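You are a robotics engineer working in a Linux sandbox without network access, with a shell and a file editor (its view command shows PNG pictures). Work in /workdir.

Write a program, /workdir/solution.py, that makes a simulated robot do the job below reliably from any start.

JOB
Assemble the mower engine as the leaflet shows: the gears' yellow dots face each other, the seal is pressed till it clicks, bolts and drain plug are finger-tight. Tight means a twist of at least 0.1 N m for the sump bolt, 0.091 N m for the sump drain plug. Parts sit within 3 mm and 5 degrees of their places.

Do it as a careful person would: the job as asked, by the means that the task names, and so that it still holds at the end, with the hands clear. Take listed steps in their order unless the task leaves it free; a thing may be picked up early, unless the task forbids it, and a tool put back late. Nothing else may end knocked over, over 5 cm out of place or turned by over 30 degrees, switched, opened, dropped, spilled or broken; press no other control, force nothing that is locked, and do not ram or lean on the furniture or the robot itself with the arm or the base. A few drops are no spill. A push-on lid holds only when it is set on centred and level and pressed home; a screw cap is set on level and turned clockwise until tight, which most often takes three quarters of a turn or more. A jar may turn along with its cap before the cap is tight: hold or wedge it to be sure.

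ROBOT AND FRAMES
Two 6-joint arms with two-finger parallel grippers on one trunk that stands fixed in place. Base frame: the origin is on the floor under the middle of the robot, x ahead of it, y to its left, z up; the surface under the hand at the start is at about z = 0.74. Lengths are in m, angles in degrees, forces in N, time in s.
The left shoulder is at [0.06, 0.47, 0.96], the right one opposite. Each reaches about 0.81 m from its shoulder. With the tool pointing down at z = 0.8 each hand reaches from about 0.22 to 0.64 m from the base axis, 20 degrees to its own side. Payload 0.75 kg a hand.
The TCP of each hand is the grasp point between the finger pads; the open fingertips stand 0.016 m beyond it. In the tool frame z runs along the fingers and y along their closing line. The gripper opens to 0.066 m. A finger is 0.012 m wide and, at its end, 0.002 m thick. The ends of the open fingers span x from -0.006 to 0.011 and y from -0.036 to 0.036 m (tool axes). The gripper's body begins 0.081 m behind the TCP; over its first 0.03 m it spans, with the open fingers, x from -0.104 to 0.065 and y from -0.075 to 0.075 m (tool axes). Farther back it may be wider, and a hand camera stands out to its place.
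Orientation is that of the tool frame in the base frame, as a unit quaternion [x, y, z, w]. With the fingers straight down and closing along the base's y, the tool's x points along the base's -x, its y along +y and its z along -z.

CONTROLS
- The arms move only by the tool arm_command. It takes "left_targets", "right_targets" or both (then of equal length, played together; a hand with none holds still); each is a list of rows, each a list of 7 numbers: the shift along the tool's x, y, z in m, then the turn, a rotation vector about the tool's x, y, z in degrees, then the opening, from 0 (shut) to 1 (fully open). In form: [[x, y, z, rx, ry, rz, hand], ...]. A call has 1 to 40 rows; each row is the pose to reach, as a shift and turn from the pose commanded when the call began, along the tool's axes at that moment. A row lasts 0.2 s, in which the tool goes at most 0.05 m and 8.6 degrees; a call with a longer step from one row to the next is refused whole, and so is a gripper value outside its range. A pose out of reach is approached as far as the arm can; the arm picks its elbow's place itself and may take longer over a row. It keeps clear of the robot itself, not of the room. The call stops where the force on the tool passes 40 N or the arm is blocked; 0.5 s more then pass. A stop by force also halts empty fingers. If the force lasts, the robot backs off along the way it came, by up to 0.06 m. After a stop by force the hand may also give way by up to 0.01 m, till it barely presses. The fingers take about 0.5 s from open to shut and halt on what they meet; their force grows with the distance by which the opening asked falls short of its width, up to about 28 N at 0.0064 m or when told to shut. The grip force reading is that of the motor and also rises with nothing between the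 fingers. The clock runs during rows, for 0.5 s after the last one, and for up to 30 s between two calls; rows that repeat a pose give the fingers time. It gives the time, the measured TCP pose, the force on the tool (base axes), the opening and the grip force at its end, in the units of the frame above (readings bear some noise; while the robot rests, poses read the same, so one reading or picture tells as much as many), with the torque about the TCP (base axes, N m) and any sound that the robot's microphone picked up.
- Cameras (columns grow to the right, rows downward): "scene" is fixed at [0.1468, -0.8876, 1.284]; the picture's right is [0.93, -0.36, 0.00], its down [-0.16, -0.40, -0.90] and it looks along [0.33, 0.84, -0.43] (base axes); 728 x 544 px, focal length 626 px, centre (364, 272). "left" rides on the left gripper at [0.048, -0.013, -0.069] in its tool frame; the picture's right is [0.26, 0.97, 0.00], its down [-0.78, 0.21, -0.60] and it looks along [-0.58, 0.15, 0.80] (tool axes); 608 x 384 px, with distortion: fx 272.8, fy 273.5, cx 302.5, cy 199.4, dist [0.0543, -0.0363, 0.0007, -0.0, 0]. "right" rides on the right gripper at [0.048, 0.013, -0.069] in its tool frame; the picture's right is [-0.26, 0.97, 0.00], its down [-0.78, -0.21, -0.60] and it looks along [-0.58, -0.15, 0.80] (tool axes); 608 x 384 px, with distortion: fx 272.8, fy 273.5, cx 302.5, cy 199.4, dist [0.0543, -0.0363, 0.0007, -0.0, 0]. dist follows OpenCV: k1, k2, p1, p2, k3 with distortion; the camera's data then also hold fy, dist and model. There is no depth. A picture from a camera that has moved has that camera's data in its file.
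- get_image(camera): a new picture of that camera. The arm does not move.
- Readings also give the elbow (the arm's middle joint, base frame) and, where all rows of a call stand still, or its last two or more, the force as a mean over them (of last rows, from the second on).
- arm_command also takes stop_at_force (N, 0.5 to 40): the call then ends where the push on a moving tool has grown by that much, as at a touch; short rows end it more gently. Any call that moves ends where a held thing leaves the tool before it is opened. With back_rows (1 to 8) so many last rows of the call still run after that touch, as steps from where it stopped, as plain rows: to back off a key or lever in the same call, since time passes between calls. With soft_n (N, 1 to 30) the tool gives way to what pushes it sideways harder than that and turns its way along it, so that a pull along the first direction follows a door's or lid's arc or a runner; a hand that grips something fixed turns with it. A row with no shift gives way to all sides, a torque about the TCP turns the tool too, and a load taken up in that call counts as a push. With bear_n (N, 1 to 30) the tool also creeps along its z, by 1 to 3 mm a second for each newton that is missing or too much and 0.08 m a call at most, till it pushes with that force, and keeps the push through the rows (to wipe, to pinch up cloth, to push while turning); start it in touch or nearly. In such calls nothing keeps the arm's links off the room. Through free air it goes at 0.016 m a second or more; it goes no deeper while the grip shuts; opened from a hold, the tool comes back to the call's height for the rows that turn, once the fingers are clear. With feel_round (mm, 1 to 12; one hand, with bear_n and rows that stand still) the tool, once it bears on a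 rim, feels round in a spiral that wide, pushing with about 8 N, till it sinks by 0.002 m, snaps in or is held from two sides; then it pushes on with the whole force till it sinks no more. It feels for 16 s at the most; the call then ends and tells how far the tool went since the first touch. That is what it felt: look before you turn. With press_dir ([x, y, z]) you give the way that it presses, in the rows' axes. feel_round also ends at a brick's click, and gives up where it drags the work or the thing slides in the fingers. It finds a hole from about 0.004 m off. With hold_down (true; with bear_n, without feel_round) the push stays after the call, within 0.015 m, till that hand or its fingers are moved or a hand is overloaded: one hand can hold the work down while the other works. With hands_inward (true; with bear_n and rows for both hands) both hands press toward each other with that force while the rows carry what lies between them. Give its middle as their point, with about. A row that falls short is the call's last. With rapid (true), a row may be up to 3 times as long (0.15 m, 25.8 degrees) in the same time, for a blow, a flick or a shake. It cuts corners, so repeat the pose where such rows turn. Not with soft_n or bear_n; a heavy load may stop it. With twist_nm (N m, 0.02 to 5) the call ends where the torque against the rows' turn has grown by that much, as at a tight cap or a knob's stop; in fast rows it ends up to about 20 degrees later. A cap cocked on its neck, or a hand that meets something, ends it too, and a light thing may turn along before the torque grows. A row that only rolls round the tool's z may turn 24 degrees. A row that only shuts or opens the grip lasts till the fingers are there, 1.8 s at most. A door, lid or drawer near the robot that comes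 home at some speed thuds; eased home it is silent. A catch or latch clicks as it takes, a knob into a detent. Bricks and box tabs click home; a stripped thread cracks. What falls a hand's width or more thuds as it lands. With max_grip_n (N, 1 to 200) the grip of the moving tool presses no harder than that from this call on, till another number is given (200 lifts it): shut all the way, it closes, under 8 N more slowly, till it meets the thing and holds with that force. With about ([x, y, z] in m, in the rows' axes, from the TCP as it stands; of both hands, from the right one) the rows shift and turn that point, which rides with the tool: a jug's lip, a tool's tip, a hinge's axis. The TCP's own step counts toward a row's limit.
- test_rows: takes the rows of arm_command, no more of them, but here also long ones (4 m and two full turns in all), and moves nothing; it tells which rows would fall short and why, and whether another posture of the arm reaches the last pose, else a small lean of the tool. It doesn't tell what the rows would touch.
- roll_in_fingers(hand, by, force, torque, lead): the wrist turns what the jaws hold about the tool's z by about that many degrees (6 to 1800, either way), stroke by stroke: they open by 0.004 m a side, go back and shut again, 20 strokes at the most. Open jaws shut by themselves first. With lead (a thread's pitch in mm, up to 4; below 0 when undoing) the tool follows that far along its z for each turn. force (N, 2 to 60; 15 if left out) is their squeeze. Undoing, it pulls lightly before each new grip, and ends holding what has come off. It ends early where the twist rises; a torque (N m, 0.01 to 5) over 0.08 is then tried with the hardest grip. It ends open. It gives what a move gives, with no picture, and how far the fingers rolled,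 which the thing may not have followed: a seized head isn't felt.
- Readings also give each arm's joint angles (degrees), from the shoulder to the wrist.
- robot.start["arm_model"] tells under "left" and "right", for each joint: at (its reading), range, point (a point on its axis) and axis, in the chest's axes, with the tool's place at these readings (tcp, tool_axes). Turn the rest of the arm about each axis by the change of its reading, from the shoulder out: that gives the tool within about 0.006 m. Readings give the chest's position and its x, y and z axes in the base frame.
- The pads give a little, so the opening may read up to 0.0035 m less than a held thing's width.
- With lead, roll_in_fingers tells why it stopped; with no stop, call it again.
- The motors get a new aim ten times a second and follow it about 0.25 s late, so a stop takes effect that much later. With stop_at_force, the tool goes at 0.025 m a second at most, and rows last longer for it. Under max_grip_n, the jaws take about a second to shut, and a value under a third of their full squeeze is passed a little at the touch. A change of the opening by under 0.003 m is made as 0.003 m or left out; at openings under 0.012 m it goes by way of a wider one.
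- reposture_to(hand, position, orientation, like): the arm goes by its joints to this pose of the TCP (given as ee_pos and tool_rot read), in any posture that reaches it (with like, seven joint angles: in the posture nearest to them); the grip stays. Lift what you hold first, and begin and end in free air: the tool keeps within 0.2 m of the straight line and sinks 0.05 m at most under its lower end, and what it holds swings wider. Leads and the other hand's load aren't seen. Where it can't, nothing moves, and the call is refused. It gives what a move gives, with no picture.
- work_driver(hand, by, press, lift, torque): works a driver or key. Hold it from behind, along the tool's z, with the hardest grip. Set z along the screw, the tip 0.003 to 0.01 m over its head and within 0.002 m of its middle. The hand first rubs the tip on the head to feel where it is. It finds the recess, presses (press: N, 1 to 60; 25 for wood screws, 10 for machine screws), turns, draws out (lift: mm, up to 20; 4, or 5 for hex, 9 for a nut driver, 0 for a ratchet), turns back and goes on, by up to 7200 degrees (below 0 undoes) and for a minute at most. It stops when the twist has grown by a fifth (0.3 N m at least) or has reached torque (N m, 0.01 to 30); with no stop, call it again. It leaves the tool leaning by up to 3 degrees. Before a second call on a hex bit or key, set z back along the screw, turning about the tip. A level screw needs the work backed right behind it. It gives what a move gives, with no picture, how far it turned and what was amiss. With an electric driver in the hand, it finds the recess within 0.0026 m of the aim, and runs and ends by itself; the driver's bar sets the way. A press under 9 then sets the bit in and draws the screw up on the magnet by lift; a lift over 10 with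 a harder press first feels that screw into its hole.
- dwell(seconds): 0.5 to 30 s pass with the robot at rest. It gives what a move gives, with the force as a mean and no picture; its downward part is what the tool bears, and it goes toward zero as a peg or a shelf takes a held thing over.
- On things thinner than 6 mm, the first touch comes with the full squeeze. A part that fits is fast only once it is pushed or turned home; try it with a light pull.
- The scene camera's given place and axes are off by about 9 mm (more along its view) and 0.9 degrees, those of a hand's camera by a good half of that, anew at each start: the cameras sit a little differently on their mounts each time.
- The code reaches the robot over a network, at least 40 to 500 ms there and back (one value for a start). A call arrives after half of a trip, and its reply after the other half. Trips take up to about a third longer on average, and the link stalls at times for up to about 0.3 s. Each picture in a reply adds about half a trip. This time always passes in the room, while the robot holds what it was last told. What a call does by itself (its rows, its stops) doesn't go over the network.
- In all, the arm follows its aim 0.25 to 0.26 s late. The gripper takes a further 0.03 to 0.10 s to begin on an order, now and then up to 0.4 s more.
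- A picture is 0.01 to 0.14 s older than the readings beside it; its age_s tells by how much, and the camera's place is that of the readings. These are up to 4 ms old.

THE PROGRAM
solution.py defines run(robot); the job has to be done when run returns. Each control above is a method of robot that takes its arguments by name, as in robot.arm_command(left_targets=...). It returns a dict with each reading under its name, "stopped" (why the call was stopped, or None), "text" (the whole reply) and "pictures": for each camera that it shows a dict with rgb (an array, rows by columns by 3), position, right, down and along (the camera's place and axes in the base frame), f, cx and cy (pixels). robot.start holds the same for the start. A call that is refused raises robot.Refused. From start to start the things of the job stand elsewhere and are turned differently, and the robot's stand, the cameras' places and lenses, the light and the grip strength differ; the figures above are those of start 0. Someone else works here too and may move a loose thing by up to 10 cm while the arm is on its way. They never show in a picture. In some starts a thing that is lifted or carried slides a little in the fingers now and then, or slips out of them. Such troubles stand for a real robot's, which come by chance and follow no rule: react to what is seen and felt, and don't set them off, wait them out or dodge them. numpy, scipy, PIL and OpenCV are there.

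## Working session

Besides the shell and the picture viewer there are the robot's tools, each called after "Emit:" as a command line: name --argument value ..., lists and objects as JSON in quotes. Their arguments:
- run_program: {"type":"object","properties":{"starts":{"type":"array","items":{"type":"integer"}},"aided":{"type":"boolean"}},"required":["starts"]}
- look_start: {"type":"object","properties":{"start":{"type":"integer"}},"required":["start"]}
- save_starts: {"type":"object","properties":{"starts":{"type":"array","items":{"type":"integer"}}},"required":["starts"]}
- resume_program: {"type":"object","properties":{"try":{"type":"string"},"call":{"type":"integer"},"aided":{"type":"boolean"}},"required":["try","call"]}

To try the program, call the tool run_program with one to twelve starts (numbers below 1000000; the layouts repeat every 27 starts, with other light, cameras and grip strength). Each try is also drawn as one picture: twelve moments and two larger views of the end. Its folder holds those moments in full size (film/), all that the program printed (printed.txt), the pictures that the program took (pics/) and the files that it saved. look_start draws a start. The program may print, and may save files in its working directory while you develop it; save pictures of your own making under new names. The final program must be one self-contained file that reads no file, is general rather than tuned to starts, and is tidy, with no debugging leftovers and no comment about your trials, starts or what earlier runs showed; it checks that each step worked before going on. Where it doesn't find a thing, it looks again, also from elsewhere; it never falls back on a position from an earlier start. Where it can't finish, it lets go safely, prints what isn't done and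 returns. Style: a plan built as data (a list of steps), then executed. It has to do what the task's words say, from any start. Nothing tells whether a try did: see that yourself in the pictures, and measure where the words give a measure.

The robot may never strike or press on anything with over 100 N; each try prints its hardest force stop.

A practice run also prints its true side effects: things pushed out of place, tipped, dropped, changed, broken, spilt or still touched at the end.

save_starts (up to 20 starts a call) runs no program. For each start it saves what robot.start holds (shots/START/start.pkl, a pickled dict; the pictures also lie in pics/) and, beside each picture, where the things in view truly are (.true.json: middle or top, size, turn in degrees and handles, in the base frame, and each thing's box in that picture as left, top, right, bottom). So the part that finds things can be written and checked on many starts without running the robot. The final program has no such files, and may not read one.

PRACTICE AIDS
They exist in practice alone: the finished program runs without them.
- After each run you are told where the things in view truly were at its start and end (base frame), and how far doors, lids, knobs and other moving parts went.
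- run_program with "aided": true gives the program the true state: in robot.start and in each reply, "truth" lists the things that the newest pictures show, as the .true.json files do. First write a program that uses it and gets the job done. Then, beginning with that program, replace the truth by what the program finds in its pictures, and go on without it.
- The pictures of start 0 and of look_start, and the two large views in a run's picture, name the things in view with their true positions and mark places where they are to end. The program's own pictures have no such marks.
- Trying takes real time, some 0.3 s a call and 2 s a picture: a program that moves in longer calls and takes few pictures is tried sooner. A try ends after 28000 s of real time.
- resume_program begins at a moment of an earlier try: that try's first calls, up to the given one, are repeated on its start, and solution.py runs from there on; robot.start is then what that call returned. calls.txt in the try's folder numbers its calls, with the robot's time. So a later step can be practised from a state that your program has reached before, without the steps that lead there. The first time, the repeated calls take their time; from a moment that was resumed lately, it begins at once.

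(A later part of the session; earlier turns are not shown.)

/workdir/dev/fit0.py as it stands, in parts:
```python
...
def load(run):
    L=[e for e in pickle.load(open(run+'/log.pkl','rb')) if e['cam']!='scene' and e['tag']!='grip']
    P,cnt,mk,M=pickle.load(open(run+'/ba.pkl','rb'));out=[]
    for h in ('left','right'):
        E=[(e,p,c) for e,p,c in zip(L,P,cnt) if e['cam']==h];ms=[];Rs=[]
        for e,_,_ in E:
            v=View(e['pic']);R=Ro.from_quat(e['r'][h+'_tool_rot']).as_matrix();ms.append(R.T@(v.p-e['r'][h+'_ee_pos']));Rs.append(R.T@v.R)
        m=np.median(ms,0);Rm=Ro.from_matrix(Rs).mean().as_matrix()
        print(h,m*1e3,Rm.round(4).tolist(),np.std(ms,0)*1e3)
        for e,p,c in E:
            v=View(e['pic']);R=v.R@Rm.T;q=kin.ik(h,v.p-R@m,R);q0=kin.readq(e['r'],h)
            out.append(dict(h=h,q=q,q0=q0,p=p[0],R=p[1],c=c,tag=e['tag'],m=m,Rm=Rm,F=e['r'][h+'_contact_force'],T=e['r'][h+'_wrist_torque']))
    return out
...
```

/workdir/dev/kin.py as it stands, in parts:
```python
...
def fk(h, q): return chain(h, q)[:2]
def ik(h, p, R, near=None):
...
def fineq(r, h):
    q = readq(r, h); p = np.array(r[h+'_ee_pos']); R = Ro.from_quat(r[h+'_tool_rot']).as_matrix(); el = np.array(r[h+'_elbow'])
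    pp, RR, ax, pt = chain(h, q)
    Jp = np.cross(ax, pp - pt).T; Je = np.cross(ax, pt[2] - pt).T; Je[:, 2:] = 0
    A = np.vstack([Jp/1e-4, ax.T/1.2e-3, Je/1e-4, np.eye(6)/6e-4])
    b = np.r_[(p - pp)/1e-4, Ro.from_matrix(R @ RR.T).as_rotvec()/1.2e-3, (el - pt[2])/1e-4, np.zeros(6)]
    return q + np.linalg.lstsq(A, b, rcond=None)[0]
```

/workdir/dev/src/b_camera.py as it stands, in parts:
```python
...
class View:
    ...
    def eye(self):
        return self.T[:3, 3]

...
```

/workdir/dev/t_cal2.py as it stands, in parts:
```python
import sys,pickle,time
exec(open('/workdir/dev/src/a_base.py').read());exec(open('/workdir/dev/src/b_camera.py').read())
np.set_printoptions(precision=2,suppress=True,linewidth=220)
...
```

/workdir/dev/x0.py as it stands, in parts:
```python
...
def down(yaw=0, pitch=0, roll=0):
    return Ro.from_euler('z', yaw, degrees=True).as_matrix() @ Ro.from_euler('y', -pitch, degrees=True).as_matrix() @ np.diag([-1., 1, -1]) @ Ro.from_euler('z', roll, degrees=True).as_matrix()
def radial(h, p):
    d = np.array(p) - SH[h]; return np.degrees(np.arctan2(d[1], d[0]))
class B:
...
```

```bash
cd /workdir
cat > solution.py <<'EOF'
import sys; sys.path.insert(0,'/workdir/dev')
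from x0 import *
import kin
def run(robot):
    b = B(robot); rng=np.random.default_rng(1); D=[]
    h,p0='right',[0.48,-0.15,0.86]
    R=down(radial(h,p0),5); p=np.array(p0)
    b.r=robot.reposture_to(hand=h,position=p0,orientation=Ro.from_matrix(R).as_quat().tolist())
    qc=kin.ik(h,p,R);q0=qc.copy()
    def path(qs,tag):
        nonlocal qc,p,R
        rows=[]
        for q in qs:
            p1,R1=kin.fk(h,q);rows.append([float(x) for x in [*(R.T@(p1-p)),*Ro.from_matrix(R.T@R1).as_rotvec(degrees=True),1]])
        b.r=robot.arm_command(right_targets=rows);p,R,qc=p1,R1,qs[-1]
        D.append((tag,qc.copy(),kin.fineq(b.r,h),b.r[h+'_contact_force'],b.r['t']))
    def settle():
        a=np.radians([1,2,2,2,2,2])
        path([q0+a*k for k in (1,1,-.8,-.8,.6,.6,-.45,-.45,.3,.3,-.2,-.2,.1,.1,0,0)],'settle')
    for j in range(6):
        settle()
        for d in [.1]*16+[0]*3+[-.1]*22:
            path([qc+np.radians(d)*np.eye(6)[j]],f'j{j}')
    settle()
    for k in range(40):
        d=np.radians(rng.choice([-1,1],6)*rng.uniform(1.5,2.5,6))-0.5*(qc-q0);s=qc.copy()
        prof=[(0.5,0.8,0.93,0.98,1),(0.5,1)][k%2]
        path([s+d*t for t in prof],f'a{k%2}');path([qc],f'b{k%2}')
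    pickle.dump(D,open('D.pkl','wb'))
EOF
```

```text
(no output)
```

Emit:
run_program --starts '[0,7]'

```text
start 0: the program crashed; ended at 2 s after 2 calls; force stops 0; side effects: none; picture: runs/009_start0/film.png
truly, at the start (base frame, m): timing gear middle [0.321, -0.13, 0.747], turned 56.0 degrees; camshaft middle [0.602, -0.079, 0.778], turned 105.0 degrees; governor gear middle [0.34, -0.286, 0.749], turned 101.0 degrees; governor sleeve middle [0.498, -0.42, 0.749], turned 20.0 degrees; thrust washer middle [0.413, -0.202, 0.741], turned 61.0 degrees; ball bearing middle [0.447, -0.086, 0.746], turned 23.0 degrees; dowel pin middle [0.307, -0.367, 0.75], turned 51.0 degrees; dowel pin middle [0.368, -0.218, 0.75], turned 77.0 degrees; sump gasket middle [0.4, 0.309, 0.755], turned -119.0 degrees; sump cover middle [0.642, 0.371, 0.76], turned 68.0 degrees; drive pulley middle [0.741, -0.351, 0.751], turned -69.0 degrees; oil seal middle [0.436, -0.171, 0.744], turned 70.0 degrees; sump drain plug middle [0.39, -0.393, 0.75], turned 127.0 degrees; sump bolt middle [0.679, -0.244, 0.746], turned -24.0 degrees; sump bolt middle [0.322, -0.012, 0.746], turned -134.0 degrees; sump bolt middle [0.65, -0.324, 0.747], turned 106.0 degrees
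truly, at the end (base frame, m): timing gear middle [0.321, -0.13, 0.747], turned 56.0 degrees; camshaft middle [0.602, -0.079, 0.778], turned 105.0 degrees; governor gear middle [0.34, -0.286, 0.749], turned 101.0 degrees; governor sleeve middle [0.498, -0.42, 0.749], turned 20.0 degrees; thrust washer middle [0.413, -0.202, 0.741], turned 61.0 degrees; ball bearing middle [0.447, -0.086, 0.746], turned 23.0 degrees; dowel pin middle [0.307, -0.367, 0.75], turned 51.0 degrees; dowel pin middle [0.368, -0.218, 0.75], turned 77.0 degrees; sump gasket middle [0.4, 0.309, 0.755], turned -119.0 degrees; sump cover middle [0.642, 0.371, 0.76], turned 68.0 degrees; drive pulley middle [0.741, -0.351, 0.751], turned -69.0 degrees; oil seal middle [0.436, -0.171, 0.744], turned 70.0 degrees; sump drain plug middle [0.39, -0.393, 0.75], turned 127.0 degrees; sump bolt middle [0.679, -0.244, 0.746], turned -24.0 degrees; sump bolt middle [0.322, -0.012, 0.746], turned -134.0 degrees; sump bolt middle [0.65, -0.324, 0.747], turned 106.0 degrees
Traceback (most recent call last):
  File "solution.py", line 21, in run
    settle()
    ~~~~~~^^
  File "solution.py", line 19, in settle
    path([q0+a*k for k in (1,1,-.8,-.8,.6,.6,-.45,-.45,.3,.3,-.2,-.2,.1,.1,0,0)],'settle')
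    ~~~~^^^^^^^^^^^^^^^^^^^^^^^^^^^^^^^^^^^^^^^^^^^^^^^^^^^^^^^^^^^^^^^^^^^^^^^^^^^^^^^^^^
  File "solution.py", line 15, in path
    b.r=robot.arm_command(right_targets=rows);p,R,qc=p1,R1,qs[-1]
        ~~~~~~~~~~~~~~~~~^^^^^^^^^^^^^^^^^^^^
Refused: row 3 steps farther than a row can; nothing moved

start 7: the program crashed; ended at 2 s after 2 calls; force stops 0; side effects: none; picture: runs/009_start7/film.png
truly, at the start (base frame, m): timing gear middle [0.618, -0.174, 0.747], turned -110.0 degrees; camshaft middle [0.564, -0.33, 0.778], turned 91.0 degrees; governor gear middle [0.322, -0.185, 0.749], turned -92.0 degrees; governor sleeve middle [0.431, -0.394, 0.749], turned -49.0 degrees; thrust washer middle [0.392, -0.131, 0.741], turned 80.0 degrees; ball bearing middle [0.314, 0.038, 0.746], turned -105.0 degrees; dowel pin middle [0.539, -0.408, 0.75], turned 111.0 degrees; dowel pin middle [0.357, -0.267, 0.75], turned -9.0 degrees; sump gasket middle [0.398, 0.311, 0.755], turned -93.0 degrees; sump cover middle [0.618, 0.372, 0.76], turned 98.0 degrees; drive pulley middle [0.318, -0.384, 0.751], turned 15.0 degrees; oil seal middle [0.422, -0.201, 0.744], turned 137.0 degrees; sump drain plug middle [0.309, -0.024, 0.75], turned 34.0 degrees; sump bolt middle [0.618, -0.025, 0.747], turned 128.0 degrees; sump bolt middle [0.645, -0.261, 0.747], turned -136.0 degrees; sump bolt middle [0.561, -0.033, 0.747], turned -131.0 degrees
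truly, at the end (base frame, m): timing gear middle [0.618, -0.174, 0.747], turned -110.0 degrees; camshaft middle [0.564, -0.33, 0.778], turned 91.0 degrees; governor gear middle [0.322, -0.185, 0.749], turned -92.0 degrees; governor sleeve middle [0.431, -0.394, 0.749], turned -49.0 degrees; thrust washer middle [0.392, -0.131, 0.741], turned 80.0 degrees; ball bearing middle [0.314, 0.038, 0.746], turned -105.0 degrees; dowel pin middle [0.539, -0.408, 0.75], turned 111.0 degrees; dowel pin middle [0.357, -0.267, 0.75], turned -9.0 degrees; sump gasket middle [0.398, 0.311, 0.755], turned -93.0 degrees; sump cover middle [0.618, 0.372, 0.76], turned 98.0 degrees; drive pulley middle [0.318, -0.384, 0.751], turned 15.0 degrees; oil seal middle [0.422, -0.201, 0.744], turned 137.0 degrees; sump drain plug middle [0.309, -0.024, 0.75], turned 34.0 degrees; sump bolt middle [0.618, -0.025, 0.747], turned 128.0 degrees; sump bolt middle [0.645, -0.261, 0.747], turned -136.0 degrees; sump bolt middle [0.561, -0.033, 0.747], turned -131.0 degrees
Traceback (most recent call last):
  File "solution.py", line 21, in run
    settle()
    ~~~~~~^^
  File "solution.py", line 19, in settle
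    path([q0+a*k for k in (1,1,-.8,-.8,.6,.6,-.45,-.45,.3,.3,-.2,-.2,.1,.1,0,0)],'settle')
    ~~~~^^^^^^^^^^^^^^^^^^^^^^^^^^^^^^^^^^^^^^^^^^^^^^^^^^^^^^^^^^^^^^^^^^^^^^^^^^^^^^^^^^
  File "solution.py", line 15, in path
    b.r=robot.arm_command(right_targets=rows);p,R,qc=p1,R1,qs[-1]
        ~~~~~~~~~~~~~~~~~^^^^^^^^^^^^^^^^^^^^
Refused: row 3 steps farther than a row can; nothing moved
```

```bash
cd /workdir; python3 -c "
import pickle,numpy as np,glob
np.set_printoptions(precision=2,suppress=True,linewidth=250)
for f in sorted(glob.glob('runs/009*/D.pkl')):
  D=pickle.load(open(f,'rb'));print(f)
  for j in range(6):
    I=[i for i,d in enumerate(D) if d[0]==f'j{j}'];q=np.degrees([D[i][2] for i in [I[0]-1]+I])
    if 'start0' in f or j<2: print(j,'e0',np.degrees(D[I[0]-1][1]-D[I[0]-1][2]),'others sd',np.diff(q,axis=0).std(0),'\n  ',' '.join('%d'%round(x*100) for x in (q[1:,j]-q[0,j])))
  for t in ('a0','b0','a1','b1'):
    E=[];S=[]
    for i,d in enumerate(D):
      if d[0]==t: k=i-(t[0]=='b');E.append(np.degrees(d[1]-d[2]));S.append(np.sign(D[k][1]-D[k-1][1]))
    E=np.array(E);S=np.array(S);c=np.array([np.linalg.lstsq(np.c_[np.ones(len(E)),S[:,j]],E[:,j],rcond=None)[0] for j in range(6)])
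    print(t,'sag',c[:,0],'play',c[:,1],'sd',(E-c[:,0]-S*c[:,1]).std(0))
"
```

```text
(no output)
```

```bash
cd /workdir; sed -i 's/a=np.radians(\[1,2,2,2,2,2\])/a=np.radians([.6,1.2,1,1,1,1])/; s/rng.uniform(1.5,2.5,6))/rng.uniform(1.2,2.0,6))/' solution.py
```

```text
(no output)
```

Emit:
run_program --starts '[0,7]' --aided true

```text
start 0: the program ran to its end; ended at 327 s after 334 calls; force stops 0; side effects: none; picture: runs/010_start0/film.png
truly, at the start (base frame, m): timing gear middle [0.321, -0.13, 0.747], turned 56.0 degrees; camshaft middle [0.602, -0.079, 0.778], turned 105.0 degrees; governor gear middle [0.34, -0.286, 0.749], turned 101.0 degrees; governor sleeve middle [0.498, -0.42, 0.749], turned 20.0 degrees; thrust washer middle [0.413, -0.202, 0.741], turned 61.0 degrees; ball bearing middle [0.447, -0.086, 0.746], turned 23.0 degrees; dowel pin middle [0.307, -0.367, 0.75], turned 51.0 degrees; dowel pin middle [0.368, -0.218, 0.75], turned 77.0 degrees; sump gasket middle [0.4, 0.309, 0.755], turned -119.0 degrees; sump cover middle [0.642, 0.371, 0.76], turned 68.0 degrees; drive pulley middle [0.741, -0.351, 0.751], turned -69.0 degrees; oil seal middle [0.436, -0.171, 0.744], turned 70.0 degrees; sump drain plug middle [0.39, -0.393, 0.75], turned 127.0 degrees; sump bolt middle [0.679, -0.244, 0.746], turned -24.0 degrees; sump bolt middle [0.322, -0.012, 0.746], turned -134.0 degrees; sump bolt middle [0.65, -0.324, 0.747], turned 106.0 degrees
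truly, at the end (base frame, m): timing gear middle [0.321, -0.13, 0.747], turned 56.0 degrees; camshaft middle [0.602, -0.079, 0.778], turned 105.0 degrees; governor gear middle [0.34, -0.286, 0.749], turned 101.0 degrees; governor sleeve middle [0.498, -0.42, 0.749], turned 20.0 degrees; thrust washer middle [0.413, -0.202, 0.741], turned 61.0 degrees; ball bearing middle [0.447, -0.086, 0.746], turned 23.0 degrees; dowel pin middle [0.307, -0.367, 0.75], turned 51.0 degrees; dowel pin middle [0.368, -0.218, 0.75], turned 77.0 degrees; sump gasket middle [0.4, 0.309, 0.755], turned -119.0 degrees; sump cover middle [0.642, 0.371, 0.76], turned 68.0 degrees; drive pulley middle [0.741, -0.351, 0.751], turned -69.0 degrees; oil seal middle [0.436, -0.171, 0.744], turned 70.0 degrees; sump drain plug middle [0.39, -0.393, 0.75], turned 127.0 degrees; sump bolt middle [0.679, -0.244, 0.746], turned -24.0 degrees; sump bolt middle [0.322, -0.012, 0.746], turned -134.0 degrees; sump bolt middle [0.65, -0.324, 0.747], turned 106.0 degrees

start 7: the program ran to its end; ended at 373 s after 334 calls; force stops 0; side effects: none; picture: runs/010_start7/film.png
truly, at the start (base frame, m): timing gear middle [0.618, -0.174, 0.747], turned -110.0 degrees; camshaft middle [0.564, -0.33, 0.778], turned 91.0 degrees; governor gear middle [0.322, -0.185, 0.749], turned -92.0 degrees; governor sleeve middle [0.431, -0.394, 0.749], turned -49.0 degrees; thrust washer middle [0.392, -0.131, 0.741], turned 80.0 degrees; ball bearing middle [0.314, 0.038, 0.746], turned -105.0 degrees; dowel pin middle [0.539, -0.408, 0.75], turned 111.0 degrees; dowel pin middle [0.357, -0.267, 0.75], turned -9.0 degrees; sump gasket middle [0.398, 0.311, 0.755], turned -93.0 degrees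; sump cover middle [0.618, 0.372, 0.76], turned 98.0 degrees; drive pulley middle [0.318, -0.384, 0.751], turned 15.0 degrees; oil seal middle [0.422, -0.201, 0.744], turned 137.0 degrees; sump drain plug middle [0.309, -0.024, 0.75], turned 34.0 degrees; sump bolt middle [0.618, -0.025, 0.747], turned 128.0 degrees; sump bolt middle [0.645, -0.261, 0.747], turned -136.0 degrees; sump bolt middle [0.561, -0.033, 0.747], turned -131.0 degrees
truly, at the end (base frame, m): timing gear middle [0.618, -0.174, 0.747], turned -110.0 degrees; camshaft middle [0.564, -0.33, 0.778], turned 91.0 degrees; governor gear middle [0.322, -0.185, 0.749], turned -92.0 degrees; governor sleeve middle [0.431, -0.394, 0.749], turned -49.0 degrees; thrust washer middle [0.392, -0.131, 0.741], turned 80.0 degrees; ball bearing middle [0.314, 0.038, 0.746], turned -105.0 degrees; dowel pin middle [0.539, -0.408, 0.75], turned 111.0 degrees; dowel pin middle [0.357, -0.267, 0.75], turned -9.0 degrees; sump gasket middle [0.398, 0.311, 0.755], turned -93.0 degrees; sump cover middle [0.618, 0.372, 0.76], turned 98.0 degrees; drive pulley middle [0.318, -0.384, 0.751], turned 15.0 degrees; oil seal middle [0.442, -0.103, 0.744], turned 135.0 degrees; sump drain plug middle [0.309, -0.024, 0.75], turned 34.0 degrees; sump bolt middle [0.618, -0.025, 0.747], turned 128.0 degrees; sump bolt middle [0.645, -0.261, 0.747], turned -136.0 degrees; sump bolt middle [0.561, -0.033, 0.747], turned -131.0 degrees
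```

```bash
cd /workdir; python3 -c "
import pickle,numpy as np,glob
np.set_printoptions(precision=2,suppress=True,linewidth=250)
for f in sorted(glob.glob('runs/010*/D.pkl')):
  D=pickle.load(open(f,'rb'));print(f)
  for j in range(6):
    I=[i for i,d in enumerate(D) if d[0]==f'j{j}'];q=np.degrees([D[i][2] for i in [I[0]-1]+I])
    if 'start0' in f or j<2: print(j,'e0',np.degrees(D[I[0]-1][1]-D[I[0]-1][2]),'others sd',np.diff(q,axis=0).std(0),'\n  ',' '.join('%d'%round(x*100) for x in (q[1:,j]-q[0,j])))
  for t in ('a0','b0','a1','b1'):
    E=[];S=[]
    for i,d in enumerate(D):
      if d[0]==t: k=i-(t[0]=='b');E.append(np.degrees(d[1]-d[2]));S.append(np.sign(D[k][1]-D[k-1][1]))
    E=np.array(E);S=np.array(S);c=np.array([np.linalg.lstsq(np.c_[np.ones(len(E)),S[:,j]],E[:,j],rcond=None)[0] for j in range(6)])
    print(t,'sag',c[:,0],'play',c[:,1],'sd',(E-c[:,0]-S*c[:,1]).std(0))
"
```

```text
runs/010_start0/D.pkl
0 e0 [-0.07 -1.45 -0.31  0.11 -0.3  -0.02] others sd [0.11 0.02 0.05 0.05 0.11 0.1 ] 
   0 0 20 29 29 38 53 63 70 82 97 97 107 125 129 130 131 131 131 133 132 132 132 100 93 83 70 68 65 63 44 28 12 12 9 2 -12 -15 -15 -40 -45
1 e0 [-0.06 -1.38  0.49  0.09 -0.61 -0.11] others sd [0.01 0.07 0.09 0.06 0.18 0.05] 
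   0 3 3 2 2 1 0 1 1 3 1 2 46 48 48 50 51 49 51 53 53 53 55 54 55 55 55 56 56 54 53 52 53 50 51 50 48 48 45 37 27
2 e0 [-0.01 -1.16 -0.69 -0.01  0.17 -0.02] others sd [0.01 0.01 0.17 0.02 0.14 0.01] 
   2 1 2 0 2 1 1 39 39 38 46 48 69 97 130 137 138 139 139 140 139 138 119 100 85 80 77 51 47 7 -9 -11 -12 -13 -14 -19 -64 -63 -65 -70 -123
3 e0 [ 0.07 -1.67  0.43  0.08 -0.12  0.18] others sd [0.01 0.02 0.06 0.17 0.12 0.04] 
   0 1 27 27 26 28 47 47 98 99 100 94 115 118 118 119 125 124 124 124 124 126 125 125 125 125 125 124 54 53 53 52 46 45 45 17 -25 -25 -25 -26 -26
4 e0 [ 0.04 -1.64  0.22  0.07 -0.66  0.01] others sd [0.01 0.02 0.04 0.01 0.19 0.01] 
   0 1 -2 -1 -6 -5 48 49 49 49 50 90 100 107 107 107 101 101 102 102 103 103 111 122 129 119 42 37 42 43 0 0 0 0 -37 -37 -39 -67 -67 -67 -80
5 e0 [-0.03 -1.43 -0.08  0.01 -0.05  0.  ] others sd [0.02 0.01 0.04 0.09 0.08 0.18] 
   0 0 0 0 3 3 3 11 51 99 99 99 99 99 139 141 141 141 141 141 141 141 142 130 130 130 130 72 72 72 60 49 49 49 49 49 49 -9 -11 -20 -38
a0 sag [-0.06 -1.29 -0.32  0.07 -0.12 -0.12] play [0.2  0.84 0.32 0.17 0.2  0.07] sd [0.09 0.14 0.27 0.15 0.23 0.14]
b0 sag [-0.06 -1.29 -0.3   0.06 -0.12 -0.12] play [0.19 0.81 0.27 0.15 0.18 0.07] sd [0.09 0.13 0.26 0.15 0.24 0.15]
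a1 sag [-0.11 -1.25 -0.42  0.13 -0.09 -0.11] play [0.07 0.81 0.31 0.17 0.19 0.18] sd [0.12 0.15 0.28 0.13 0.23 0.17]
b1 sag [-0.1  -1.24 -0.42  0.11 -0.1  -0.11] play [0.05 0.78 0.27 0.12 0.17 0.16] sd [0.11 0.14 0.27 0.15 0.23 0.18]
runs/010_start7/D.pkl
0 e0 [ 0.04 -1.27 -0.63 -0.13 -0.02  0.  ] others sd [0.11 0.03 0.12 0.04 0.19 0.07] 
   0 0 1 20 29 53 57 59 64 65 89 107 114 121 123 141 141 142 136 137 137 137 136 121 119 110 100 95 90 75 58 54 44 41 25 12 8 2 -22 -27 -39
1 e0 [ 0.1  -1.59 -0.58 -0.01 -0.09 -0.2 ] others sd [0.02 0.06 0.04 0.03 0.17 0.11] 
   -5 -6 -7 -12 -12 -12 -13 -11 -11 -12 -6 3 4 5 31 40 41 41 41 43 44 44 52 52 52 52 52 45 44 43 40 39 38 37 32 30 28 12 11 8 6
a0 sag [-0.05 -1.39 -0.23  0.02 -0.12 -0.06] play [0.19 0.88 0.28 0.18 0.22 0.1 ] sd [0.09 0.16 0.27 0.16 0.24 0.17]
b0 sag [-0.04 -1.39 -0.22  0.02 -0.12 -0.07] play [0.18 0.85 0.24 0.16 0.19 0.09] sd [0.08 0.16 0.26 0.14 0.25 0.16]
a1 sag [-0.1  -1.35 -0.31  0.02 -0.09 -0.07] play [0.09 0.9  0.39 0.19 0.16 0.12] sd [0.13 0.21 0.24 0.15 0.17 0.16]
b1 sag [-0.1  -1.35 -0.3   0.03 -0.1  -0.08] play [0.08 0.86 0.31 0.15 0.12 0.11] sd [0.13 0.2  0.23 0.15 0.16 0.14]
```

```bash
cd /workdir; ls -la . dev dev/src runs
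```

```text
.:
total 40
drwxr-xr-x  8 agent agent 4096 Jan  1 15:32 .
drwxr-xr-x 22 root  root  4096 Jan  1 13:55 ..
drwxr-xr-x  4 agent agent 4096 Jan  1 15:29 dev
drwxr-xr-x  2 agent agent 4096 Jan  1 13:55 pics
drwxr-xr-x 15 agent agent 4096 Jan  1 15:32 runs
drwxr-xr-x 33 agent agent 4096 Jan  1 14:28 shots
-rw-r--r--  1 agent agent 1290 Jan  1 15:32 solution.py
drwxr-xr-x  3 agent agent 4096 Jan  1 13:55 start0
drwxr-xr-x  2 agent agent 4096 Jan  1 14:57 v

dev:
total 49328
drwxr-xr-x 4 agent agent     4096 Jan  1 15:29 .
drwxr-xr-x 8 agent agent     4096 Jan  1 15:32 ..
drwxr-xr-x 2 agent agent     4096 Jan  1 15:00 __pycache__
-rw-r--r-- 1 agent agent     4970 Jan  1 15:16 ba0.py
-rw-r--r-- 1 agent agent     1579 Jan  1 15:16 cam.py
-rw-r--r-- 1 agent agent 50444646 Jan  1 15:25 fing.pkl
-rw-r--r-- 1 agent agent     1158 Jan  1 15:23 fit0.py
-rw-r--r-- 1 agent agent     1581 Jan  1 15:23 fit1.py
-rw-r--r-- 1 agent agent     1827 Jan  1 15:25 fit2.py
-rw-r--r-- 1 agent agent     3175 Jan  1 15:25 fit3.py
-rw-r--r-- 1 agent agent     2269 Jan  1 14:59 kin.py
-rw-r--r-- 1 agent agent      817 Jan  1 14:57 mont.py
drwxr-xr-x 2 agent agent     4096 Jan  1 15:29 src
-rw-r--r-- 1 agent agent     2093 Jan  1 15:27 t_cal.py
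-rw-r--r-- 1 agent agent     2609 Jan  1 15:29 t_cal2.py
-rw-r--r-- 1 agent agent     2207 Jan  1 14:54 x0.py

dev/src:
total 28
drwxr-xr-x 2 agent agent 4096 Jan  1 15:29 .
drwxr-xr-x 4 agent agent 4096 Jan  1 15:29 ..
-rw-r--r-- 1 agent agent 6651 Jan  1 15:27 a_base.py
-rw-r--r-- 1 agent agent 8497 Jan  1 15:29 b_camera.py

runs:
total 60
drwxr-xr-x 15 agent agent 4096 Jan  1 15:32 .
drwxr-xr-x  8 agent agent 4096 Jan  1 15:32 ..
drwxr-xr-x  3 agent agent 4096 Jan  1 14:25 003_start9
drwxr-xr-x  4 agent agent 4096 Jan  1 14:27 004_start0
drwxr-xr-x  4 agent agent 4096 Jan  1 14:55 006_start0
drwxr-xr-x  4 agent agent 4096 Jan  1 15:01 007_start0
drwxr-xr-x  4 agent agent 4096 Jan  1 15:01 007_start1
drwxr-xr-x  4 agent agent 4096 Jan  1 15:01 007_start2
drwxr-xr-x  4 agent agent 4096 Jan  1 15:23 008_start0
drwxr-xr-x  4 agent agent 4096 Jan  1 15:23 008_start13
drwxr-xr-x  4 agent agent 4096 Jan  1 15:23 008_start3
drwxr-xr-x  4 agent agent 4096 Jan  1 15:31 009_start0
drwxr-xr-x  4 agent agent 4096 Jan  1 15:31 009_start7
drwxr-xr-x  4 agent agent 4096 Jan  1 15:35 010_start0
drwxr-xr-x  4 agent agent 4096 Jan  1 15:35 010_start7
```

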